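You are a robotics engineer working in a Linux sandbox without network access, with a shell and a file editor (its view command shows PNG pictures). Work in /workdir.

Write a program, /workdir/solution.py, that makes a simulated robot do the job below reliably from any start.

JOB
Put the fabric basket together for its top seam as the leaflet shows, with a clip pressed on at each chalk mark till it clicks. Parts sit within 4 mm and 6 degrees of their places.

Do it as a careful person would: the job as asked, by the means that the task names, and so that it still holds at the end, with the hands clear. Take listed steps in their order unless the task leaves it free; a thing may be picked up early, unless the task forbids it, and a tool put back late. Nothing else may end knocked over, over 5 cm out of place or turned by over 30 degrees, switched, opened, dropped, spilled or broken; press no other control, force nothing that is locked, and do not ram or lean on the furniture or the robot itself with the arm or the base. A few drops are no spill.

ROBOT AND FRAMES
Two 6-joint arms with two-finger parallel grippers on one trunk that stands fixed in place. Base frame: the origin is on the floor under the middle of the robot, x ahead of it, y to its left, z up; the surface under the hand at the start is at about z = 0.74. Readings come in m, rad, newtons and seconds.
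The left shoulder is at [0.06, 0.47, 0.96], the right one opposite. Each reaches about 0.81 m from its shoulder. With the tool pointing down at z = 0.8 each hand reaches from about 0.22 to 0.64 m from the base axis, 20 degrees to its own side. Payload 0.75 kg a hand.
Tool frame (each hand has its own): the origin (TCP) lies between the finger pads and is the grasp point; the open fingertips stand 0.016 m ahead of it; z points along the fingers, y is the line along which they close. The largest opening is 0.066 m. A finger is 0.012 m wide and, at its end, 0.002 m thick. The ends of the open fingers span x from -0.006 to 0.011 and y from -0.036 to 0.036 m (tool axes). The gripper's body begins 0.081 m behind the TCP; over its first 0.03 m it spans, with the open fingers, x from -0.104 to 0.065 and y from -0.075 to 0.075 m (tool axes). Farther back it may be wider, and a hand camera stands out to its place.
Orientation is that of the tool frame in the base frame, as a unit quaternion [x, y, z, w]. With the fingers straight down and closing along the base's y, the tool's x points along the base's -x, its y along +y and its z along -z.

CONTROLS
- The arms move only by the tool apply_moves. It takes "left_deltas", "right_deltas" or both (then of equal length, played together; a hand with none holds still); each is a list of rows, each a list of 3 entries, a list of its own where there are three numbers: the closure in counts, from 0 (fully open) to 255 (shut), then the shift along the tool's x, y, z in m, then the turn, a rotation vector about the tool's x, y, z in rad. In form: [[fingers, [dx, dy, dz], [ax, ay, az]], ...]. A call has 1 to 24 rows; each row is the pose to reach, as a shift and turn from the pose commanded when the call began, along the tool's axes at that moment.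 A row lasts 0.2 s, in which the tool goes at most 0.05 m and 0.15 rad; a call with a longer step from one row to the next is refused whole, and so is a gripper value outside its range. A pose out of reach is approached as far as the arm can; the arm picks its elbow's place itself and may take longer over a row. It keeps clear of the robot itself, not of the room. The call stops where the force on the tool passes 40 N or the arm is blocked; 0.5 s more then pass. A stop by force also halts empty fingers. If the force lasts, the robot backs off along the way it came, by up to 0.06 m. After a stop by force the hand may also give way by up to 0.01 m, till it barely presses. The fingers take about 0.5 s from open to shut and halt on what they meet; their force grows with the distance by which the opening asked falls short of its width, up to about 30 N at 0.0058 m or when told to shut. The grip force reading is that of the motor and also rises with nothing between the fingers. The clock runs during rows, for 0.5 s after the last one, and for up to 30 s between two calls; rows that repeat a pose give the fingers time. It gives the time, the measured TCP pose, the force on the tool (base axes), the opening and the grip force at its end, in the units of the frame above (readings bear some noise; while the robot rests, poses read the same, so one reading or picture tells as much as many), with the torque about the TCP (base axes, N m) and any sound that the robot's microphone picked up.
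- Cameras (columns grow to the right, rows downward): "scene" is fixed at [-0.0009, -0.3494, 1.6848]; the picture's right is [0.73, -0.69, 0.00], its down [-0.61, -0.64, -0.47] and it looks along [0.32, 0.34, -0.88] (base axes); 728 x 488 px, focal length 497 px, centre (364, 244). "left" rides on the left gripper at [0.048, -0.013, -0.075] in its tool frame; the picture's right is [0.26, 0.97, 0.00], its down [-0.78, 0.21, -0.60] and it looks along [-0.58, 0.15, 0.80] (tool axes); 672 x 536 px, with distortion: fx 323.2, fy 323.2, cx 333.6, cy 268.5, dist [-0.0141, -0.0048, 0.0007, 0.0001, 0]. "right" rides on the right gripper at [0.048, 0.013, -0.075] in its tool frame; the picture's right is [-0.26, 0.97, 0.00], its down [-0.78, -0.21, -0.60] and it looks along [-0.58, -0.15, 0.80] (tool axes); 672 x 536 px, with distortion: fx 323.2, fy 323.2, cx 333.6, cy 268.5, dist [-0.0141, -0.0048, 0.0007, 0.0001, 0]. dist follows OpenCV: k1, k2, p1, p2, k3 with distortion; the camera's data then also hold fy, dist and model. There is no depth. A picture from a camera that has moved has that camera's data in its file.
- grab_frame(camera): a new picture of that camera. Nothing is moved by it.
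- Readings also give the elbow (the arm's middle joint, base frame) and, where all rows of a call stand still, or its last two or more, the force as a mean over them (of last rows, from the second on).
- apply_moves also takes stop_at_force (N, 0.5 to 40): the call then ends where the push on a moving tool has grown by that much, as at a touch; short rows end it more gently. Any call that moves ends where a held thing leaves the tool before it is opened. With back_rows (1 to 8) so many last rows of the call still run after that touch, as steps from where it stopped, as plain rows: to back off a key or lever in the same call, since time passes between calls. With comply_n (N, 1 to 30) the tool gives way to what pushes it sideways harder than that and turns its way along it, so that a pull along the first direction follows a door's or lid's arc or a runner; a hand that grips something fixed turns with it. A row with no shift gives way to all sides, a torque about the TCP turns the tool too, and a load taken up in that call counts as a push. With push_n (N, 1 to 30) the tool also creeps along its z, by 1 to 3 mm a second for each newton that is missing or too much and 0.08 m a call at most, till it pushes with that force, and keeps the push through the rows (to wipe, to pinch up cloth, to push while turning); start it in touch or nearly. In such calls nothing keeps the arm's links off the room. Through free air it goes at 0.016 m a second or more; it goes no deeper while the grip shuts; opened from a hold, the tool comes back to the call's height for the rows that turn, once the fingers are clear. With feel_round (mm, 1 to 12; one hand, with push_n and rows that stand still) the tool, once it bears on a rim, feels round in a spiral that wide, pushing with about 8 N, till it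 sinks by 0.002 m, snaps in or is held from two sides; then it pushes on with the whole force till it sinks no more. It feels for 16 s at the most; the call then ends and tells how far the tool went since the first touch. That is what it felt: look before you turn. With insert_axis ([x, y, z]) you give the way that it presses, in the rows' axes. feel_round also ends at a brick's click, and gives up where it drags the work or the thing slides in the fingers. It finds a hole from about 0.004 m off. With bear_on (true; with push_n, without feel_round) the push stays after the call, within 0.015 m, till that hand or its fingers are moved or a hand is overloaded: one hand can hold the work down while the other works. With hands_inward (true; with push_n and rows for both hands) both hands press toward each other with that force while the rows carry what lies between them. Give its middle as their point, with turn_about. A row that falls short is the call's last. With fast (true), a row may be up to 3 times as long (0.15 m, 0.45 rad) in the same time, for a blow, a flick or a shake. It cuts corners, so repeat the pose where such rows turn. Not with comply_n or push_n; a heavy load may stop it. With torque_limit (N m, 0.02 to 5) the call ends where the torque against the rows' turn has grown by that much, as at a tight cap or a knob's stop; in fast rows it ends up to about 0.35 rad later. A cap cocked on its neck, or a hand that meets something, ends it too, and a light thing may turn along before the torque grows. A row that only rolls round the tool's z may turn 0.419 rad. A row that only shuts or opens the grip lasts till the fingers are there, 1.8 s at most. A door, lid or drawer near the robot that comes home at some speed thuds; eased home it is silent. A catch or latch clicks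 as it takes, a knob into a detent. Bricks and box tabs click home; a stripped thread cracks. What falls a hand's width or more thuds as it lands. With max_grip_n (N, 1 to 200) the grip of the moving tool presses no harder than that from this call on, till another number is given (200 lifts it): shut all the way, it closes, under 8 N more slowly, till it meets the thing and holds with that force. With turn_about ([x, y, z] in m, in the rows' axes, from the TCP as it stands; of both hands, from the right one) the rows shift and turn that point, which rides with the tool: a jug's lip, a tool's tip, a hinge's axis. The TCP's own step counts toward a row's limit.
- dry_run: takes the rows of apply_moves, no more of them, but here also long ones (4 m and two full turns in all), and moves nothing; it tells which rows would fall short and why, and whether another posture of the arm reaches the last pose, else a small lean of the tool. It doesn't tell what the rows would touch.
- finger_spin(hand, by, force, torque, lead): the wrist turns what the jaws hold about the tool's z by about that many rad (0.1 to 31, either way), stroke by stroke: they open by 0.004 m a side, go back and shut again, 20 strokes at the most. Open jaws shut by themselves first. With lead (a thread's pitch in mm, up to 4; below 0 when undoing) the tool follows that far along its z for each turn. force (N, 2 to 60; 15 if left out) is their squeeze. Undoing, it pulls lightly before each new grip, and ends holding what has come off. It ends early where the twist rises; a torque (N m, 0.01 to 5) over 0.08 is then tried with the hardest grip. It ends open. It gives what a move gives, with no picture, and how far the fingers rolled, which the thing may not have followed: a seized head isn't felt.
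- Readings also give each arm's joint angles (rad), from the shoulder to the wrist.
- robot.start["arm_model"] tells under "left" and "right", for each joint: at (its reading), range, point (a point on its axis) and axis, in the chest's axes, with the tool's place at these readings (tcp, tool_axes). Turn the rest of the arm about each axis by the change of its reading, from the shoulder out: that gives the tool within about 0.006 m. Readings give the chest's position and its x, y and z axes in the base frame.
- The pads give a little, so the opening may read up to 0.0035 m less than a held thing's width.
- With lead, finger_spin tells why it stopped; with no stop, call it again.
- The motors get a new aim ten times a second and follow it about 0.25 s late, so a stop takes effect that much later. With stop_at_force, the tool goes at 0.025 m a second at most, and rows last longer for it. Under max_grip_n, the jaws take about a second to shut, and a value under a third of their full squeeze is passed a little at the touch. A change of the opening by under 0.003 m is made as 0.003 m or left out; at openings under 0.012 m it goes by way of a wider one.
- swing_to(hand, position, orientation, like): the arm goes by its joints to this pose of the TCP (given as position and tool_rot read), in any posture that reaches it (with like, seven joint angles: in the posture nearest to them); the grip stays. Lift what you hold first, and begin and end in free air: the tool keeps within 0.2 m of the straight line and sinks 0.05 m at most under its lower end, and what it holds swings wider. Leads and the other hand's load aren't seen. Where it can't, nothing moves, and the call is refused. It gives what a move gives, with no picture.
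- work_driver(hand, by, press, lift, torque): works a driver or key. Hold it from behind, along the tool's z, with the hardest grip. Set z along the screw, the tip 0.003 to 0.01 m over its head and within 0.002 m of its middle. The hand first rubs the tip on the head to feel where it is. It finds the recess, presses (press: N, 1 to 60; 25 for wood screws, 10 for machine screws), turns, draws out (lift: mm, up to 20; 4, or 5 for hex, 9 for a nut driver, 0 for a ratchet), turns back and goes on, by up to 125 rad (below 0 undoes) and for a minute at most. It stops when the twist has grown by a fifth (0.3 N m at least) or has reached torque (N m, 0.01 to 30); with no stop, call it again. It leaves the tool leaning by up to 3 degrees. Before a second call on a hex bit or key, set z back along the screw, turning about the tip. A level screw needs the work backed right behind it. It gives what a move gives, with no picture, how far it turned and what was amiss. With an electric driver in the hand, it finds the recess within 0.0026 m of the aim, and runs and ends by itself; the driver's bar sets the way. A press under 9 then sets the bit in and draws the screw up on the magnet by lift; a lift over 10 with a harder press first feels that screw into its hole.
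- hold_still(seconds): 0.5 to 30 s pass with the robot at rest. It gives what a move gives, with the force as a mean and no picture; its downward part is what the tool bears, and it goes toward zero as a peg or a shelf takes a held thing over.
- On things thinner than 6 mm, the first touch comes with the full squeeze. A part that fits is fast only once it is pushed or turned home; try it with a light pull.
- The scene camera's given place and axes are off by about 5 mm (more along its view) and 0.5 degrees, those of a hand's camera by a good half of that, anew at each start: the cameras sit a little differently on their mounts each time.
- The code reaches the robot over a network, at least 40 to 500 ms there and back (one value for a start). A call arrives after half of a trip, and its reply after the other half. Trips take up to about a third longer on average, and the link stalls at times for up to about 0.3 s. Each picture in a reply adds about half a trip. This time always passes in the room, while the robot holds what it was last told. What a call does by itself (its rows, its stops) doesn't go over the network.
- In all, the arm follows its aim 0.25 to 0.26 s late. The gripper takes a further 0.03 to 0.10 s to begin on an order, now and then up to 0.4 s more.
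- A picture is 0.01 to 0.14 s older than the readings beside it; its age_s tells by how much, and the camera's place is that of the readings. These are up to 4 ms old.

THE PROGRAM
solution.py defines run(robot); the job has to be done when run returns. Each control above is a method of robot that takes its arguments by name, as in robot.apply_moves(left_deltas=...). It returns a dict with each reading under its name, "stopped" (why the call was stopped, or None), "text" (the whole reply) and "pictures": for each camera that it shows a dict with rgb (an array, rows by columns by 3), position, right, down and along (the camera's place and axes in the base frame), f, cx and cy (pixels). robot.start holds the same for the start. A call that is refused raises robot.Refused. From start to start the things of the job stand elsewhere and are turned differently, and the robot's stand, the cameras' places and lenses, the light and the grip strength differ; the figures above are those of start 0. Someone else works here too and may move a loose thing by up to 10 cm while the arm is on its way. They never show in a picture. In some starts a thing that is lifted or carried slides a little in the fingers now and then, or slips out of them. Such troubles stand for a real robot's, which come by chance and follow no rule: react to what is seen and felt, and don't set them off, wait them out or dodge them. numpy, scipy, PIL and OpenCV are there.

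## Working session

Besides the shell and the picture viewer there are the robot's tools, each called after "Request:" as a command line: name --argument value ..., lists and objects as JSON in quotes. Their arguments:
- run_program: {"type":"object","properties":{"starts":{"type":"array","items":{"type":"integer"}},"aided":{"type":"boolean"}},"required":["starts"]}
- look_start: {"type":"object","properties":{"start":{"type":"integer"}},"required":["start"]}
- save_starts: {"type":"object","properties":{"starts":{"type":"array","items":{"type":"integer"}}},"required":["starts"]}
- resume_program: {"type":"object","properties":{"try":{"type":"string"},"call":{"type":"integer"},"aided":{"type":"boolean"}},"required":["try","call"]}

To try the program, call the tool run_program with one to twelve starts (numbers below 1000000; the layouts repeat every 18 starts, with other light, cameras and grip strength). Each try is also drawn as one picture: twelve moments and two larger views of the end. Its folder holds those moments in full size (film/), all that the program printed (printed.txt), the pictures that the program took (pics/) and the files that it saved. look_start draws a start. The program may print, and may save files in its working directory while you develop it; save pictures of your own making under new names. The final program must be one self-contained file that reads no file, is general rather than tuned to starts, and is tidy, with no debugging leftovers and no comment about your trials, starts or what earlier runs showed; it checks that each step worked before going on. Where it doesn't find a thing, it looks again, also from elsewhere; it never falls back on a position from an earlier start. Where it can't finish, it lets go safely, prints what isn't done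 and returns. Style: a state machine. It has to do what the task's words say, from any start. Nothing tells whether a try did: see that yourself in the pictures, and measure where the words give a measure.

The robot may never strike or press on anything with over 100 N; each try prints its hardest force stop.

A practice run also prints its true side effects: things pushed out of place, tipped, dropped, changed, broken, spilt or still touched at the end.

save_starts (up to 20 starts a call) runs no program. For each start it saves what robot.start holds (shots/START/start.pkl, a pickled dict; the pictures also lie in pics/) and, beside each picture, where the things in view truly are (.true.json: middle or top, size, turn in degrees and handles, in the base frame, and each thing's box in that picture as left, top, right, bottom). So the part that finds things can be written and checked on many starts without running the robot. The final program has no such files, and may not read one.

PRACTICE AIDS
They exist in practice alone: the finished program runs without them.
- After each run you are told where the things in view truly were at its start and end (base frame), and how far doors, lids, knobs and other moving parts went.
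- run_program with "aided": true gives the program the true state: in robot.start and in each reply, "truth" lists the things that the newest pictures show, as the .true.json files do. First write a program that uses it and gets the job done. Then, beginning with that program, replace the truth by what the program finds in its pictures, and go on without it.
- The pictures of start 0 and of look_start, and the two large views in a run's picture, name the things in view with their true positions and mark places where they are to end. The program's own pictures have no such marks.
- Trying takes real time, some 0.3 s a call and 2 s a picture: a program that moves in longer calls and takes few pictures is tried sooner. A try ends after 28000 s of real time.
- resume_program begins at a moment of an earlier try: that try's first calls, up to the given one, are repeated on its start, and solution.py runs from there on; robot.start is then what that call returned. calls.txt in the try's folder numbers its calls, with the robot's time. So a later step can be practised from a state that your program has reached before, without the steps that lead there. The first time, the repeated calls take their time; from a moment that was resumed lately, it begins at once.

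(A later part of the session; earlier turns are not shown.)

View /workdir/v/a.png

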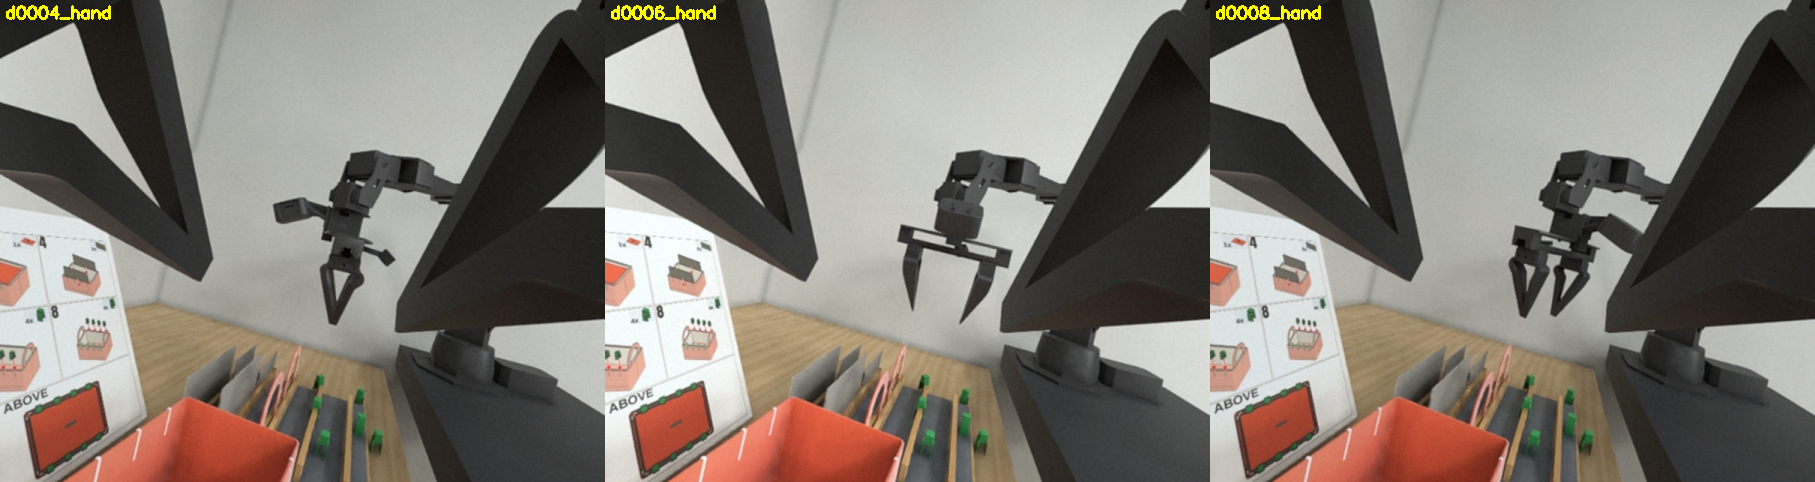

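```bash
cd /workdir && ls && wc -l src/*.py dev/*.py && cat src/a_geom.py src/b_vision.py
```

```text
dev
pics
runs
shots
solution.py
src
start0
v
    81 src/a_geom.py
   332 src/b_vision.py
    84 src/c_models.py
    73 src/d_hand.py
   199 src/e_arm.py
   321 src/g_job.py
    13 dev/a1.py
    61 dev/base0.py
    81 dev/lib.py
    15 dev/mk.py
    19 dev/mont.py
    12 dev/t1.py
    12 dev/t10.py
     7 dev/t11.py
     9 dev/t12.py
    10 dev/t13.py
    15 dev/t14.py
     9 dev/t15.py
    17 dev/t16.py
    15 dev/t2.py
    14 dev/t20.py
     9 dev/t21.py
    17 dev/t22.py
     5 dev/t23.py
     8 dev/t24.py
    23 dev/t25.py
    18 dev/t26.py
     9 dev/t27.py
    29 dev/t3.py
    65 dev/t4.py
    17 dev/t5.py
    14 dev/t6.py
    29 dev/t7.py
    39 dev/t8.py
    32 dev/t9.py
    17 dev/tri.py
    26 dev/x1.py
    39 dev/x2.py
    38 dev/x3.py
    12 dev/x4.py
    16 dev/x5.py
    62 dev/xlib.py
    13 dev/zoom.py
  1936 total
import numpy as np
import cv2
from scipy.optimize import least_squares
from scipy.spatial.transform import Rotation

rad = np.radians
DOWN = np.diag([-1.0, 1.0, -1.0])
UP = np.array([0.0, 0.0, 1.0])


# ---------------------------------------------------------------- geometry

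def turn(vector):
    return cv2.Rodrigues(np.asarray(vector, float))[0]


def turn_of(R):
    return Rotation.from_matrix(R).as_rotvec()


def rx(a):
    return turn([a, 0, 0])


def ry(a):
    return turn([0, a, 0])


def rz(a):
    return turn([0, 0, a])


def unit(v):
    return v / (np.linalg.norm(v, axis=-1, keepdims=True) + 1e-12)


def wrap(a, period=2 * np.pi):
    return (a + period / 2) % period - period / 2


class Pose:
    """A rigid placement: position p and rotation R."""

    def __init__(self, p=(0, 0, 0), R=None):
        self.p = np.array(p, float)
        self.R = np.eye(3) if R is None else np.array(R, float)

    def __mul__(self, other):
        return Pose(self.p + self.R @ other.p, self.R @ other.R)

    def __call__(self, points):
        return np.asarray(points, float) @ self.R.T + self.p

    def inv(self):
        return Pose(-self.R.T @ self.p, self.R.T)

    def shifted(self, *d):
        return Pose(self.p + np.ravel(d), self.R)

    def turned(self, R, about):
        """Turned by R, given in the outer axes, about an outer point."""
        return Pose(about + R @ (self.p - about), R @ self.R)

    def toward(self, other, share):
        return Pose(self.p + share * (other.p - self.p),
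                    self.R @ turn(share * turn_of(self.R.T @ other.R)))

    def apart(self, other):
        return np.linalg.norm(self.p - other.p), np.linalg.norm(turn_of(self.R.T @ other.R))

    @property
    def yaw(self):
        return np.arctan2(self.R[1, 0], self.R[0, 0])

    @property
    def tilt(self):
        return np.arccos(np.clip(self.R[2, 2], -1, 1))


def flat(x, y, z, yaw=0.0):
    return Pose([x, y, z], rz(yaw))


# ---------------------------------------------------------------- pictures

def ramp(x, low, high):
    return np.clip((x - low) / (high - low), 0, 1)


class Shot:
    """A picture with its camera model and soft colour classes."""

    def __init__(self, picture, camera=None, balance=(1, 1, 1)):
        self.rgb = picture['rgb'] * np.array(balance, np.float32)
        self.h, self.w = self.rgb.shape[:2]
        u, _, v = np.linalg.svd(np.column_stack([picture[k] for k in ('right', 'down', 'along')]))
        self.read = Pose(picture['position'], u @ v)
        self.camera = camera or self.read
        self.f = np.array([picture['f'], picture.get('fy', picture['f'])])
        self.c = np.array([picture['cx'], picture['cy']]) - 0.5
        self.dist = np.array(picture.get('dist', np.zeros(5)), float)
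        self.free = np.ones((self.h, self.w), np.float32)
        self.maps = {}

    def distort(self, x):
        k1, k2, p1, p2, k3 = self.dist
        a, b = x[..., 0], x[..., 1]
        r2 = np.minimum(a * a + b * b, 4.0)
        k = 1 + r2 * (k1 + r2 * (k2 + r2 * k3))
        return np.stack([a * k + 2 * p1 * a * b + p2 * (r2 + 2 * a * a),
                         b * k + p1 * (r2 + 2 * b * b) + 2 * p2 * a * b], -1)

    def project(self, points):
        x = (points - self.camera.p) @ self.camera.R
        return self.distort(x[..., :2] / np.maximum(x[..., 2:], 1e-3)) * self.f + self.c

    def rays(self, pixels):
        seen = (np.asarray(pixels, float) - self.c) / self.f
        x = seen.copy()
        for _ in range(4):
            x += seen - self.distort(x)
        return unit(np.concatenate([x, np.ones_like(x[..., :1])], -1) @ self.camera.R.T)

    def on_level(self, pixels, z):
        d = self.rays(pixels)
        return self.camera.p + d * (z - self.camera.p[2]) / np.minimum(d[..., 2:], -1e-3)

    def sample(self, image, pixels):
        at = np.asarray(pixels, np.float32)
        rows = at.reshape(-1, at.shape[-2] if at.ndim > 2 else 1, 2)
        got = cv2.remap(image, rows, None, cv2.INTER_LINEAR, borderMode=cv2.BORDER_CONSTANT)
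        return got.reshape(at.shape[:-1] + image.shape[2:])

    def colour(self, name):
        if name not in self.maps:
            r, g, b = cv2.split(cv2.GaussianBlur(self.rgb, (0, 0), 0.7))
            top = np.maximum(np.maximum(r, g), b) + 8
            if name == 'red':
                m = ramp((r - g) / top, 0.16, 0.3) * ramp((g - b) / np.maximum(r - b, 1), 0.5, 0.3)
            elif name == 'deep red':
                m = self.colour('red') * ramp((r - g) / top, 0.15, 0.45)
            elif name == 'green':
                m = ramp((g - r) / top, 0.12, 0.3) * ramp((g - b) / top, 0.08, 0.2)
            elif name == 'stripes':
                level = np.log(r + 15)
                slope = np.hypot(cv2.Sobel(level, -1, 1, 0), cv2.Sobel(level, -1, 0, 1))
                busy = cv2.medianBlur(np.clip(400 * slope, 0, 255).astype(np.uint8), 11)
                m = ramp(busy, 32.0, 70.0) * ramp(cv2.GaussianBlur((r - b) / top, (0, 0), 2), 0.27, 0.17)
            elif name == 'felt':
                m = ramp((r - b) / top, 0.2, 0.05) * ramp(g / np.percentile(g[self.free > 0], 70), 0.85, 0.65)
            elif name == 'cool':
                m = ramp((r - g) / top, 0.4, 0.0)
            elif name == 'warm':
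                m = ramp((r - b) / top, 0.0, 0.4)
            elif name == 'grey':
                m = ramp((top - 8 - np.minimum(np.minimum(r, g), b)) / top, 0.35, 0.12)
            elif name == 'light':
                m = np.log(g + 12) / 1.2
            self.maps[name] = m.astype(np.float32)
        return self.maps[name]


class Model:
    """A rigid thing made of blocks (given in mm), with the outline samples that a camera may see of it."""

    def __init__(self, spacing=4.0):
        self.spacing = spacing
        self.blocks, self.rows = [], []

    def block(self, low, high, kind, rounding=0.0, outline='xyz', margin=0.0, spacing=None, place=Pose()):
        low, high, r = np.minimum(low, high), np.maximum(low, high), rounding
        self.blocks.append((place((low + high) / 2) / 1000, (high - low) / 2000, place.R, kind))
        for axis in ['xyz'.index(a) for a in outline]:
            i, j = (axis + 1) % 3, (axis + 2) % 3
            for si in (-1, 1):
                for sj in (-1, 1):
                    a = np.zeros(3)
                    a[i] = high[i] - r if si > 0 else low[i] + r
                    a[j] = high[j] - r if sj > 0 else low[j] + r
                    b = a.copy()
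                    a[axis], b[axis] = low[axis] + r + margin, high[axis] - r - margin
                    self.edge(place(a), place(b), si * place.R[:, i], sj * place.R[:, j], r, kind, spacing)
        return self

    def edge(self, a, b, n1, n2, r, kind, spacing=None):
        """An edge between faces with the normals n1 and n2, rounded with radius r about a-b."""
        a, b = np.array(a, float), np.array(b, float)
        n = max(1, int(round(np.linalg.norm(b - a) / (spacing or self.spacing))))
        for s in (np.arange(n) + 0.5) / n:
            self.rows.append(((a + s * (b - a)) / 1000, unit(b - a), n1, n2, r / 1000, kind))

    def done(self):
        self.P, self.T, self.N1, self.N2, self.r, self.of = (np.array(c) for c in zip(*self.rows))
        self.middle, self.half, self.axes, self.kind = (np.array(c) for c in zip(*self.blocks))
        return self

    def hit(self, origin, d):
        """Distance to, and kind of, the first block along each ray."""
        start = np.einsum('bi,bij->bj', origin - self.middle, self.axes)
        way = (d @ self.axes).transpose(1, 0, 2)
        inv = 1 / np.where(np.abs(way) < 1e-9, 1e-9, way)
        t1, t2 = (-self.half - start) * inv, (self.half - start) * inv
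        near, far = np.minimum(t1, t2).max(2), np.maximum(t1, t2).min(2)
        near = np.where((near < far) & (near > 0), near, np.inf)
        first = near.argmin(1)
        depth = near[np.arange(len(d)), first]
        return depth, np.where(np.isfinite(depth), self.kind[first], '')

    def depth_in(self, points):
        """How deep each point lies in the model; outside, minus its distance."""
        d = np.abs(((points[None] - self.middle[:, None]) @ self.axes)) - self.half[:, None]
        return -(np.linalg.norm(np.maximum(d, 0), axis=2) + np.minimum(d.max(2), 0)).min(0)


# What tells the inner side of an outline from its outer side: a colour class and its sign.
CONTRAST = {('red', ''): ('red', 1), ('red', 'cloth'): ('cool', -1), ('red', 'gap'): ('light', 1),
            ('chalk', 'red'): ('cool', 1), ('cloth', ''): (None, 0), ('cloth', 'red'): ('cool', 1),
            ('cloth', 'gap'): ('light', 1), ('tab', 'red'): ('cool', 1), ('green', ''): ('green', 1),
            ('card', ''): (None, 0), ('card', 'red'): ('cool', 1), ('card', 'wood'): ('warm', -1),
            ('card', 'gap'): ('light', 1), ('card', 'felt'): ('light', 1),
            ('strap', ''): ('cool', -1), ('strap', 'red'): (None, 0), ('strap', 'wood'): ('red', 1),
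            ('wood', 'felt'): ('warm', 1), ('felt', 'wood'): ('warm', -1)}


def outline(shot, model, pose, others=()):
    """The visible outline samples: model points, picture places, outward normals, contrasts."""
    eye = pose.inv()(shot.camera.p)
    view = unit(model.P - eye)
    rim = (view * model.N1).sum(1) * (view * model.N2).sum(1) < 0
    T, r, of = model.T[rim], model.r[rim], model.of[rim]
    out = unit(np.cross(T, view[rim]))
    out *= np.sign((out * (model.N1 + model.N2)[rim]).sum(1))[:, None]
    P = model.P[rim] + r[:, None] * out
    if len(P) == 0:
        return P, P[:, :2], P[:, :2], []
    at = shot.project(pose(P))
    along = shot.project(pose(P + 0.001 * T)) - at
    normal = unit(along[:, ::-1] * [1, -1])
    normal *= np.sign((normal * (shot.project(pose(P + 0.001 * out)) - at)).sum(1))[:, None]
    depth = np.linalg.norm(P - eye, axis=1)
    keep = (shot.sample(shot.free, at) > 0.99) & (np.linalg.norm(along, axis=1) > 0.05 / depth)
    keep &= (pose(P) - shot.camera.p) @ shot.camera.R[:, 2] > 0.02
    P, of, at, normal, depth, out, r = (x[keep] for x in (P, of, at, normal, depth, out, r))
    sides = []
    for offset in (-0.0003 + 0 * r, 0.0004 + 0.42 * r + 0.002 * depth):
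        rays = unit(pose(P + offset[:, None] * out) - shot.camera.p)
        best, kind = np.full(len(P), np.inf), np.full(len(P), '', 'U8')
        for thing, place in ((model, pose),) + tuple(others):
            t, k = thing.hit(place.inv()(shot.camera.p), rays @ place.R)
            kind, best = np.where(t < best, k, kind), np.minimum(t, best)
        sides.append((best, kind))
    (near, inner), (beside, outer) = sides
    rules = [CONTRAST.get((a, b), CONTRAST.get((a, '')) if a != b else None) for a, b in zip(of, outer)]
    keep = (inner == of) & (near > depth - 0.02) & (beside > depth - 0.004)
    keep &= np.array([x is not None for x in rules], bool)
    return P[keep], at[keep], normal[keep], [x for x, k in zip(rules, keep) if k]


def edge_scores(shot, at, normal, rules, reach):
    """Along each sample's normal, in half pixels: the offsets, how well an edge fits there, and the colours."""
    s = np.arange(-reach - 3, reach + 3.25, 0.5)
    tangent = normal[:, ::-1] * [1, -1]
    lines = [at[:, None] + s[None, :, None] * normal[:, None] + k * tangent[:, None] for k in (-1, 0, 1)]
    rgb = sum(shot.sample(shot.rgb, x) for x in lines) / 3
    a, b = rgb[:, 5:-7], rgb[:, 7:-5]
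    change = np.linalg.norm(b - a, axis=2) / (0.5 * (a + b).max(2) + 25)
    score = np.tanh(4 * change) + 0.3 * np.minimum(change, 1)
    for name in {r[0] for r in rules} - {None}:
        rows = np.array([r[0] == name for r in rules])
        sign = np.array([r[1] for r in rules])[rows, None]
        m = sum(shot.sample(shot.colour(name), x[rows]) for x in lines) / 3
        drop = sign * (m[:, 2:-10] + m[:, 4:-8] - m[:, 8:-4] - m[:, 10:-2]) / 2
        score[rows] = score[rows] * 0.6 * ramp(drop, -0.15, 0.3) + 0.5 * ramp(drop, 0, 0.9)
    return s[6:-6], score * (shot.sample(shot.free, lines[1])[:, 6:-6] > 0.99), rgb


def find_edges(shot, at, normal, rules, reach):
    """For each sample, the offset of the best edge along its normal, and how clear that edge is."""
    s, score, rgb = edge_scores(shot, at, normal, rules, reach)
    best = (score * np.exp(-0.5 * (s / (1.2 * reach)) ** 2)).argmax(1)
    rows = np.arange(len(at))
    clear = score[rows, best] * (best > 0) * (best < len(s) - 1)
    window = rgb[rows[:, None], best[:, None] + np.arange(13)]
    across = unit(window[:, 9:12].mean(1) - window[:, 1:4].mean(1))
    slope = np.maximum((np.diff(window, axis=1) * across[:, None]).sum(2), 0) ** 2 + 1e-6
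    place = (np.arange(12) - 5.5) / 2
    offset = np.zeros(len(at))
    for _ in range(3):
        weight = slope * np.exp(-0.5 * ((place - offset[:, None]) / 1.3) ** 2)
        offset = (weight * place).sum(1) / weight.sum(1)
    return s[best] + offset, clear


def best_shift(s, score, J, middle, spread):
    """The small move that puts the most samples on edges at once, by a narrowing random search."""
    chance = np.random.default_rng(0)
    cover = np.linalg.inv(J.T @ J / len(J) / (0.4 * s[-1]) ** 2 + np.diag(spread ** -2))
    x, rows = np.zeros(6), np.arange(len(J))
    for _ in range(9):
        tries = x + chance.standard_normal((500, 6)) @ np.linalg.cholesky(cover).T
        tries[0] = x
        blur = np.clip(0.35 * np.sqrt(((J @ cover) * J).sum(1).mean()), 0.5, 4)
        wide = cv2.dilate(score, np.ones((1, 2 * int(blur) + 1)))
        soft = np.pad(cv2.GaussianBlur(wide, (0, 1), blur, sigmaY=0.1), ((0, 0), (1, 1)))
        cells = np.clip(np.round(2 * (tries @ J.T - s[0])).astype(int) + 1, 0, len(s) + 1)
        merit = 0.6 * soft[rows, cells].sum(1) - 0.5 * (((tries - middle) / spread) ** 2).sum(1)
        elite = tries[np.argsort(-merit)[:20]]
        x = 0.5 * (elite[0] + elite.mean(0))
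        cover = 0.2 * cover + 0.8 * (elite - x).T @ (elite - x) / len(elite)
    return x


class Fit:
    """A fitted pose, with the share and number of the outline samples that lie on edges."""

    def __init__(self, pose, share=0.0, count=0):
        self.pose, self.share, self.count = pose, share, count


def fit_outline(shot, model, pose, spread, reaches=(14, 6), others=(), anchor=None, pivot=(0, 0, 0)):
    """Moves a model until its outline lies on the picture's edges.

    spread: how far it may plausibly lie from the anchor, along (m) and about (rad) its own axes at the pivot.
    reaches: the widths (pixels) of the searches before the fine fit.
    """
    centre, spread = Pose(pivot), np.array(spread, float)
    anchor = (anchor or pose) * centre
    result = Fit(pose)

    def slopes():
        now = shot.project(pose(P))
        ways = list(np.eye(3)) + [np.cross(e, P - centre.p) for e in np.eye(3)]
        off = (pose * centre).inv() * anchor
        return now, np.stack([((shot.project(pose(P + 1e-5 * d)) - now) * normal).sum(1) / 1e-5 for d in ways], 1), \
            np.r_[off.p, turn_of(off.R)]

    for stage, reach in enumerate(tuple(reaches) + (2.5, 2)):
        P, at, normal, rules = outline(shot, model, pose, others)
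        if len(P) < 8:
            return Fit(pose)
        if stage < len(reaches):
            s, score, _ = edge_scores(shot, at, normal, rules, reach)
            x = best_shift(s, score.astype(np.float32), *slopes()[1:], spread)
            pose = pose * centre * Pose(x[:3], turn(x[3:])) * centre.inv()
            continue
        offset, clear = find_edges(shot, at, normal, rules, reach)
        goal = at + offset[:, None] * normal
        trust = ramp(clear, 0.1, 0.5)
        for width in (2.0, 1.3, 0.9, 0.7):
            now, J, middle = slopes()
            miss = ((goal - now) * normal).sum(1)
            weight = trust / (1 + (miss / width) ** 2) ** 2 / (0.5 + width) ** 2
            x = np.linalg.solve(J.T @ (J * weight[:, None]) + np.diag(spread ** -2),
                                J.T @ (weight * miss) + middle / spread ** 2)
            pose = pose * centre * Pose(x[:3], turn(x[3:])) * centre.inv()
        good = (np.abs(miss) < 1.2) & (trust > 0.3)
        result = Fit(pose, good.mean(), int(good.sum()))
        result.debug = (now, goal, good, P, miss, normal)
    return result


CORNERS = np.array([[x, y, z] for x in (-0.5, 0.5) for y in (-0.5, 0.5) for z in (0, 1)])
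BOX_EDGES = np.array([(a, b) for a in range(8) for b in range(a) if a ^ b in (1, 2, 4)])


def box_sums(shot, images, size, places, level):
    """Sums of quarter-size images over the silhouettes of an upright box at many places (x, y, yaw), in m2."""
    c = CORNERS * size
    cos, sin = np.cos(places[:, 2:]), np.sin(places[:, 2:])
    corners = np.stack([places[:, :1] + cos * c[:, 0] - sin * c[:, 1], places[:, 1:2] + sin * c[:, 0] + cos * c[:, 1],
                        level + c[:, 2] + 0 * cos], -1)
    depth = (corners - shot.camera.p) @ shot.camera.R[:, 2]
    at = (shot.project(corners) / 4).astype(np.float32)
    h, w = images[0].shape
    top, bottom = np.clip(at[..., 1].min(1), 0, h - 0.01), np.clip(at[..., 1].max(1), 0, h - 0.01)
    rows = top[:, None] + (bottom - top)[:, None] * np.linspace(0.04, 0.96, 12, dtype=np.float32)
    a, b = at[:, BOX_EDGES[:, 0], None], at[:, BOX_EDGES[:, 1], None]
    t = (rows[:, None] - a[..., 1]) / (b[..., 1] - a[..., 1] + 1e-4)
    x, crossed = a[..., 0] + t * (b[..., 0] - a[..., 0]), (t >= 0) & (t <= 1)
    left = np.clip(np.where(crossed, x, w).min(1), 0, w).round().astype(int)
    right = np.maximum(np.clip(np.where(crossed, x, 0).max(1), 0, w).round().astype(int), left)
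    scale = (bottom - top) * (4 * depth.mean(1) / shot.f[0]) ** 2 * (depth.min(1) > 0.03)
    totals = [np.pad(image.cumsum(1), ((0, 0), (1, 0))) for image in images]
    return [(total[rows.astype(int), right] - total[rows.astype(int), left]).mean(1) * scale for total in totals]


def search_box(shots, colour, size, level, around, reach, count=3):
    """The likeliest places of an upright box of some colour, within reach of a point."""
    size, halo = np.array(size), np.array([0.04, 0.04, 0.03])
    images = [[cv2.resize(m, None, fx=0.25, fy=0.25, interpolation=cv2.INTER_AREA)
               for m in (shot.colour(colour) * shot.free, shot.free)] for shot in shots]

    def merit(places):
        total = 0
        for shot, pair in zip(shots, images):
            inside, area = box_sums(shot, pair, size, places, level)
            wide, = box_sums(shot, pair[:1], size + halo, places, level - 0.015)
            total = total + inside - 0.4 * area - 0.5 * (wide - inside)
        return total

    def grid(xs, yaws):
        return np.stack(np.meshgrid(xs, xs, yaws), -1).reshape(-1, 3)

    places = grid(np.arange(-reach, reach + 0.01, 0.025), rad(np.arange(0, 180, 22.5))) + [around[0], around[1], 0]
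    merits, found = merit(places), []
    for _ in range(count):
        best = places[merits.argmax()]
        merits[(np.hypot(*(places - best)[:, :2].T) < 0.06) & (np.abs(wrap(places[:, 2] - best[2], np.pi)) < 0.6)] = -1
        for step in (0.008, 0.003):
            near = best + grid(np.arange(-2, 3) * step, np.arange(-2, 3) * step * 15)
            best = near[merit(near).argmax()]
        found.append(flat(best[0], best[1], level, best[2]))
    return found
```

```bash
cd /workdir && cat src/c_models.py src/d_hand.py src/e_arm.py
```

```text
# ---------------------------------------------------------------- the parts (mm, origin under the middle)

MARKS = (-63, -21, 21, 63)
CLIP_RAILS, SLOTS = (-108, -48), (12, 66, 116)


def add_shell(m):
    m.block((-94, -69, 0), (94, 69, 4), 'red', outline='')
    for s in (-1, 1):
        m.block((-92, s * 70, 0.4), (92, s * 67, 100), 'red', 1.4, 'x', 5)
        m.block((s * 95, -67, 0.4), (s * 92, 67, 100), 'red', 1.4, 'y', 5)
        for x in MARKS:
            m.block((x - 1.35, s * 70.4, 72), (x + 1.35, s * 66.6, 100.4), 'chalk', spacing=3)
        for t in (-1, 1):
            m.edge((s * 88.7, t * 63.7, 6), (s * 88.7, t * 63.7, 94), (s, 0, 0), (0, t, 0), 6.3, 'red')
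    return m


def add_lining(m, z=0, ribs='xyz'):
    m.block((-87, -62, z), (87, 62, z + 3), 'cloth', outline='')
    for s in (-1, 1):
        m.block((-87, s * 63.5, z), (87, s * 61, z + 96), 'cloth', 1.1, 'x', 9)
        m.block((s * 88.5, -62, z), (s * 86, 62, z + 96), 'cloth', 1.1, 'y', 9)
        for t in (-1, 1):
            m.block((s * 86.5, t * 63.5, z + 5), (s * 78.5, t * 66.5, z + 94), 'cloth', 1, ribs)
            m.block((s * 88.5, t * 61.5, z + 5), (s * 91.5, t * 53.5, z + 94), 'cloth', 1, ribs)
    return m


def add_pad(m):
    m.block((-83.5, -58.5, 0), (83.5, 58.5, 4), 'red', 1.5, 'xy', 3)
    return m.block((-13, -2, 4), (13, 2, 34), 'tab', 1, spacing=2)


def basket_model(padded):
    m = add_lining(add_shell(Model()), 4, 'xy')
    for s in (-1, 1):
        m.block((-92, s * 67, 4), (92, s * 63.5, 94), 'gap', outline='')
        m.block((s * 92, -67, 4), (s * 88.5, 67, 94), 'gap', outline='')
    if padded:
        m.block((-83.5, -58.5, 7), (83.5, 58.5, 11), 'red', outline='')
    return m.done()


def rack_model():
    m = Model(8).block((-142.5, -142.5, 0), (142.5, 142.5, 7.9), 'wood', outline='')
    m.block((-140.3, -140.3, 7.9), (140.3, 140.3, 8), 'felt', outline='xy', margin=3)
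    for x in CLIP_RAILS:
        m.block((x - 4.2, -119.5, 8), (x + 4.2, 119.5, 32), 'wood', 0.6, 'xyz', 1.5)
    for x in SLOTS:
        for s in (-1, 1):
            m.block((x + s * 1.7, -140, 8), (x + s * 9, 140, 30), 'wood', 0.6, 'y', 2)
    return m.done()


def card_model(length, height):
    return Model(2.5).block((-length / 2, -1, 0), (length / 2, 1, height), 'card', 0.2, margin=0.5).done()


def handle_model(ro=52, ri=32, zo=52, zi=53):
    m = Model(2.5)
    for s in (-1, 1):
        m.block((s * ri, -1, 0), (s * ro, 1, zo), 'strap', 0.2, 'z', 0.5)
        for t in (-1, 1):
            m.edge((s * (ri + 1), t * 0.8, 0.2), (s * (ro - 1), t * 0.8, 0.2), (0, t, 0), (0, 0, -1), 0.2, 'strap')
    for a in rad(np.arange(-85, 90, 10)):
        m.block((-0.088 * ro, -1, ri), (0.088 * ro, 1, ro), 'strap', 0.2, 'x', 1.5, 3.5, Pose([0, 0, zo], ry(a)))
    return m.done()


def clip_model(L=7, H=33, hw=6, lo=8, li=5.5, lz=19, sz=21, nz=24.5):
    m = Model(1.5).block((-L, -hw, lz), (L, hw, H), 'green', 0.1).block((-L, -lo + 1, lz), (L, lo - 1, (sz + nz) / 2), 'green', 0.1, 'z')
    for s in (-1, 1):
        m.block((-L, s * li, 3), (L, s * lo, sz), 'green', 0.1, 'xz')
        m.block((-L, s * (li + 1.2), 0), (L, s * lo, 3), 'green', 0.1)
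    return m.done()


SHELL, LINING, PAD = add_shell(Model()).done(), add_lining(Model()).done(), add_pad(Model()).done()
LINED, BASKET = basket_model(False), basket_model(True)
RACK, CLIP, HANDLE = rack_model(), clip_model(), handle_model()
LONG_CARD, SHORT_CARD = card_model(154, 92), card_model(104, 58)


# ---------------------------------------------------------------- the hand as its camera sees it

def camera_mount(side):
    s = 1 if side == 'right' else -1
    u, _, v = np.linalg.svd(np.array([[-0.2565 * s, 0.9665, 0.001], [-0.7763, -0.206 * s, -0.5957],
                                      [-0.5759, -0.153 * s, 0.803]]).T)
    return Pose([0.0483, 0.0127 * s, -0.0748], u @ v)


# A finger in mm of the tool frame, y counted outward from its pad: hulls, then three straight edges.
FINGER_HULLS = (
    [(9, 0, 14), (-2, 0, 14), (9, 1.5, 14), (-2, 1.5, 14), (14.5, 12, -14), (14, 1, -14), (-22, 4, -48), (-22, 20, -48),
     (14, 2, -48), (14, 24, -48)],
    [(x, y, z) for x, z, low, high in ((14.5, -16, 1, 12), (22, -42, 4, 24), (27.5, -48, 5, 27), (28, -54, 5, 27),
                                       (20, -64, 3, 27), (-24, -64, 3, 27)) for y in (low, high)],
    [(x, y, z) for x, z in ((19, -58), (19, -70), (-30, -58), (-30, -70)) for y in (-2, 34)])
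FINGER_EDGES = (((6.5, 0, 13.6), (0.5, -0.15, 13.3), 5), ((-3.4, 0.4, 9), (-16.3, 3.8, -30), 20),
                ((9.6, 1.1, 10), (14, 10.3, -11), 20))


def hide_fingers(shot, tool, gap, margin=5):
    mask = np.zeros((shot.h, shot.w), np.uint8)
    for s in (-1, 1):
        for hull in FINGER_HULLS:
            at = shot.project(tool(np.array(hull) * [1, s, 1] / 1000 + [0, s * gap / 2, 0]))
            cv2.fillConvexPoly(mask, cv2.convexHull(np.round(at).astype(np.int32)), 1)
    mask = cv2.dilate(mask, cv2.getStructuringElement(cv2.MORPH_ELLIPSE, (2 * margin + 1,) * 2))
    mask[:2] = mask[-2:] = mask[:, :2] = mask[:, -2:] = 1
    shot.free = (1 - mask).astype(np.float32)


def white_balance(picture, side):
    """The gains that give the open fingers their usual grey."""
    shot = Shot(picture, camera_mount(side))
    hide_fingers(shot, Pose(), 0.066, 0)
    grey = np.median(shot.rgb[cv2.erode(1 - shot.free, np.ones((15, 15))) > 0.5], 0) + 1
    return np.clip(np.array([1.06, 1, 0.97]) * grey[1] / grey, 0.85, 1.15) ** 0.8


def find_mount(picture, side, gap):
    """Where the camera sits on the hand, from the edges of the open fingers. Gives pose and share."""
    shot, nominal = Shot(picture), camera_mount(side)
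    P, T, inner = [], [], []
    for s in (-1, 1):
        for a, b, n in FINGER_EDGES:
            line = np.linspace(a, b, n) * [1, s, 1] / 1000 + [0, s * gap / 2, 0]
            P.append(line)
            T.append(np.tile(line[-1] - line[0], (n, 1)))
            inner.append(np.tile([0.002, s * (gap / 2 + 0.003), -0.005], (n, 1)))
    P, T, inner = np.vstack(P), np.vstack(T), np.vstack(inner)
    spread = np.array([0.002, 0.002, 0.003, 0.007, 0.007, 0.007])
    x = np.zeros(6)

    def seen(x, points=P):
        shot.camera = Pose(nominal.p + x[:3], turn(x[3:]) @ nominal.R)
        return shot.project(points)

    for reach in (22, 14, 8, 4, 2):
        at = seen(x)
        normal = unit((seen(x, P + 0.01 * T) - at)[:, ::-1] * [1, -1])
        normal *= np.sign(((at - seen(x, inner)) * normal).sum(1))[:, None]
        offset, clear = find_edges(shot, at, normal, [('light', -1)] * len(P), reach)
        goal = at + offset[:, None] * normal
        for width in np.geomspace(reach, max(0.2 * reach, 0.7), 5):
            miss = ((goal - seen(x)) * normal).sum(1)
            J = np.stack([((seen(x + 1e-6 * e) - seen(x)) * normal).sum(1) / 1e-6 for e in np.eye(6)], 1)
            weight = ramp(clear, 0.05, 0.3) / (1 + (miss / width) ** 2) / (1 + width) ** 2
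            x = x + np.linalg.solve(J.T @ (J * weight[:, None]) + np.diag(spread ** -2),
                                    J.T @ (weight * miss) - x / spread ** 2)
    seen(x)
    return shot.camera, np.mean((np.abs(miss) < 1.5) & (clear > 0.1))


# ---------------------------------------------------------------- the arms

SHOULDER = {'left': np.array([0.06, 0.47, 0.96]), 'right': np.array([0.06, -0.47, 0.96])}
FLANGE = np.array([[0, 0, 1], [0, 1, 0], [-1, 0, 0.0]])
UPPER, ELBOW_OFFSET, FOREARM, HAND = 0.3, 0.0596, 0.3, 0.1997
LIMITS = np.array([[-2.9, 2.9], [-1.7, 1.15], [0.55, 3.0], [-1.5, 1.5], [0.3, 2.13], [-2.95, 2.95]])
OPEN = 0.066


def joints_for(side, pose):
    """The six joint angles for a tool pose; a pose too far away gives a stretched elbow."""
    w = pose.p - HAND * pose.R[:, 2] - SHOULDER[side]
    swing, r = np.arctan2(w[1], w[0]), np.hypot(w[0], w[1])
    link, kink = np.hypot(ELBOW_OFFSET, UPPER), np.arctan2(ELBOW_OFFSET, UPPER)
    bend = np.arccos(np.clip((w @ w - link ** 2 - FOREARM ** 2) / (2 * link * FOREARM), -1, 1))
    lift = np.arctan2(r, w[2]) - np.arctan2(FOREARM * np.sin(bend), link + FOREARM * np.cos(bend)) - kink
    M = (rz(swing) @ ry(lift + bend + kink - np.pi / 2)).T @ pose.R @ FLANGE.T
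    return np.array([swing, lift, bend + kink, np.arctan2(M[1, 0], -M[2, 0]),
                     np.arccos(np.clip(M[0, 0], -1, 1)), np.arctan2(M[0, 1], M[0, 2])])


def pose_at(side, q):
    upper, fore = rz(q[0]) @ ry(q[1]), rz(q[0]) @ ry(q[1] + q[2] - np.pi / 2)
    R = fore @ rx(q[3]) @ ry(q[4]) @ rx(q[5]) @ FLANGE
    return Pose(SHOULDER[side] + upper @ [ELBOW_OFFSET, 0, UPPER] + FOREARM * fore[:, 0] + HAND * R[:, 2], R)


def leeway(side, pose):
    """How far (rad) the joints stay inside their working range at a pose; negative out of reach."""
    q = joints_for(side, pose)
    return min((q - LIMITS[:, 0]).min(), (LIMITS[:, 1] - q).min())


class Setback(Exception):
    """A step didn't work out."""


class Blocked(Setback):
    """A move was out of reach or was stopped on its way."""


class Arm:
    """One arm. Poses are true ones: the joints' offsets are learned from what its camera sees."""

    def __init__(self, robot, side):
        self.robot, self.side = robot, side
        self.offset = np.zeros(6)
        self.lag = np.zeros(6)
        self.stroke_lag = np.array([0, 0.004, 0.008, 0, -0.006, 0])
        self.mount = camera_mount(side)
        self.mounts, self.sightings = [], []
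        self.grip = 0
        self.take(robot.start)
        self.aim = self.q.copy()
        self.balance = white_balance(robot.start['pictures'][side], side)

    def take(self, reply):
        self.reply = reply
        read = Pose(reply[self.side + '_position'], Rotation.from_quat(reply[self.side + '_tool_rot']).as_matrix())
        self.q = joints_for(self.side, read)
        self.gap = reply[self.side + '_finger_gap']
        self.force = np.array(reply[self.side + '_wrist_force'])

    @property
    def now(self):
        return pose_at(self.side, self.q + self.offset)

    @property
    def goal(self):
        return pose_at(self.side, self.aim - self.lag + self.offset)

    def leeway(self, *poses):
        q = np.array([joints_for(self.side, pose) for pose in poses]) - self.offset
        return min((q - LIMITS[:, 0]).min(), (LIMITS[:, 1] - q).min())

    def play(self, aims, **options):
        """Sends joint aims, one a row; steps that are too long for a row are split."""
        path, last = [], self.aim
        for q in aims:
            far, angle = pose_at(self.side, last).apart(pose_at(self.side, q))
            n = int(max(far / 0.04, angle / 0.125, np.abs(q - last).max() / 0.2)) + 1
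            path += [last + (q - last) * (i + 1) / n for i in range(n)]
            last = q
        for first in range(0, len(path), 24):
            part = path[first:first + 24]
            back = pose_at(self.side, self.aim).inv()
            steps = [back * pose_at(self.side, q) for q in part]
            rows = [[self.grip, s.p.tolist(), turn_of(s.R).tolist()] for s in steps]
            self.take(self.robot.apply_moves(**{self.side + '_deltas': rows}, **options))
            DEV.setdefault('moves', []).append((DEV['robot'].n, self.side, np.array([self.aim] + part), self.q, self.force, self.grip))  #D
            self.aim = np.array(part[-1])
            if self.reply['stopped']:
                self.aim = self.q.copy()
                raise Blocked(self.reply['stopped'])

    def aim_for(self, pose):
        if self.leeway(pose) < -0.05:
            raise Blocked('out of reach')
        return joints_for(self.side, pose) - self.offset + self.lag

    def straight(self, start, pose, step):
        far, angle = start.apart(pose)
        n = int(max(far, 0.25 * angle) / step) + 1
        return [self.aim_for(start.toward(pose, (i + 1) / n)) for i in range(n)]

    def line(self, *poses, step=0.02, **options):
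        """Straight moves through the poses, with at most `step` metres a row."""
        self.play(sum((self.straight(a, b, step) for a, b in zip((self.goal,) + poses, poses)), []), **options)

    def travel(self, pose, height=0.93, step=0.03):
        """Up to a free height, across by the joints and down again."""
        start = self.goal
        ends = []
        for end in (start, pose):
            high = end.shifted(0, 0, max(0, height - end.p[2]))
            inward = unit((SHOULDER[self.side] - end.p) * [1, 1, 0])
            ends.append(next((p for p in (high.shifted(inward * d) for d in np.arange(0, 0.2, 0.01))
                              if self.leeway(p) >= 0), high))
        a, b = self.aim_for(ends[0]), self.aim_for(ends[1])
        far, angle = ends[0].apart(ends[1])
        n = int(max(far, 0.25 * np.abs(a - b).max()) / step) + 1
        self.play(self.straight(start, ends[0], step) + [a + (b - a) * (i + 1) / n for i in range(n)]
                  + self.straight(ends[1], pose, step))

    def arrive(self, pose, point=(0, 0, 0), within=0.001, weights=np.diag([1, 1, 0.5]), rise=0.02, aside=0.005, tries=3):
        """Comes down onto a pose by a short stroke, which friction lets repeat well, till `point` is on its place."""
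        sideways = unit(np.cross(UP, pose.p - SHOULDER[self.side]))
        for _ in range(tries):
            self.lag = self.stroke_lag
            start = pose.shifted(rise * UP + aside * (sideways + np.cross(UP, sideways)))
            self.play(self.straight(self.goal, start, 0.02) + [self.aim_for(start)] + self.straight(start, pose, rise / 6))
            now = self.now
            miss, twist = pose(point) - now(point), turn_of(pose.R @ now.R.T)
            twist *= ramp(np.linalg.norm(twist), 0.004, 0.012)
            better = pose.turned(turn(twist), pose(point)).shifted(miss)
            self.stroke_lag = self.lag + 0.9 * (joints_for(self.side, better) - joints_for(self.side, pose))
            log('      stroke', (weights @ miss) * 1000, twist * 1000)  #D
            if np.linalg.norm(weights @ miss) < within and np.linalg.norm(twist) < 0.012:
                break
        return np.linalg.norm(weights @ miss)

    def fingers(self, gap, rows=2, **options):
        self.grip = int(round(255 * (1 - min(gap, OPEN) / OPEN)))
        self.play([self.aim] * rows, **options)

    def look(self):
        picture = self.robot.grab_frame(camera=self.side)['pictures'][self.side]
        if self.gap > 0.064 and len(self.mounts) < 7:
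            self.learn_mount(picture)
        shot = Shot(picture, self.now * self.mount, self.balance)
        shot.q = self.q
        hide_fingers(shot, self.now, self.gap)
        return shot

    def learn_mount(self, picture):
        mount, share = find_mount(picture, self.side, self.gap)
        if share > 0.5:
            nominal = camera_mount(self.side).R
            self.mounts.append(np.r_[mount.p, turn_of(mount.R @ nominal.T)])
            x = np.median(self.mounts, 0)
            self.mount = Pose(x[:3], turn(x[3:]) @ nominal)

    def learn(self, shot, pose, level, height, name):
        """Refits the joints' offsets to all sightings of upright things, which stood still under one name."""
        seen = shot.camera.inv() * pose * Pose([0, 0, height])
        self.sightings.append((name, level + height, shot.q, seen))

        def misses(offset):
            groups = {}
            for key, z, q, seen in self.sightings:
                groups.setdefault(key, []).append((pose_at(self.side, q + offset) * self.mount * seen, z))
            out = [offset / 0.025]
            for group in groups.values():
                v = np.array([np.r_[T.p - [0, 0, z], T.R[:2, 2], wrap(T.yaw - group[0][0].yaw, np.pi)] for T, z in group])
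                out.append(((v - np.median(v, 0) * [1, 1, 0, 0, 0, 1]) / [0.001, 0.001, 0.001, 0.007, 0.007, 0.004]).ravel())
            return np.concatenate(out)

        self.offset = least_squares(misses, self.offset, loss='soft_l1', x_scale=0.01, max_nfev=15).x
        shot.camera = pose_at(self.side, shot.q + self.offset) * self.mount
        return shot.camera * seen * Pose([0, 0, -height])

    def view(self, point, distance, yaw, slant):
        """The tool pose that shows a point in the free part of the picture, looking along yaw, slant from upright."""
        R = rz(yaw) @ ry(rad(25) - slant) @ DOWN
        sight = unit(self.mount.R @ [0, -0.2, 1])
        return Pose(point - R @ (self.mount.p + distance * sight), R)

    def look_at(self, point, distance, swing=0.0, slant=25, allowed=lambda pose: True):
        """Looks at a point, swung (degrees) from the direction that the shoulder sees it in, as far as reach allows."""
        outward = np.arctan2(*(point - SHOULDER[self.side])[1::-1])
        changes = sorted(((a, b) for a in range(-180, 180, 20) for b in range(-15, 40, 5)), key=lambda c: np.hypot(c[0] / 2, c[1]))
        for a, b in changes:
            pose = self.view(point, distance, outward + rad(swing + a), rad(slant + b))
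            if self.leeway(pose, pose.shifted(0, 0, 0.02)) > 0.08 and allowed(pose):
                self.travel(pose)
                return self.look()
        raise Blocked('no view')
```

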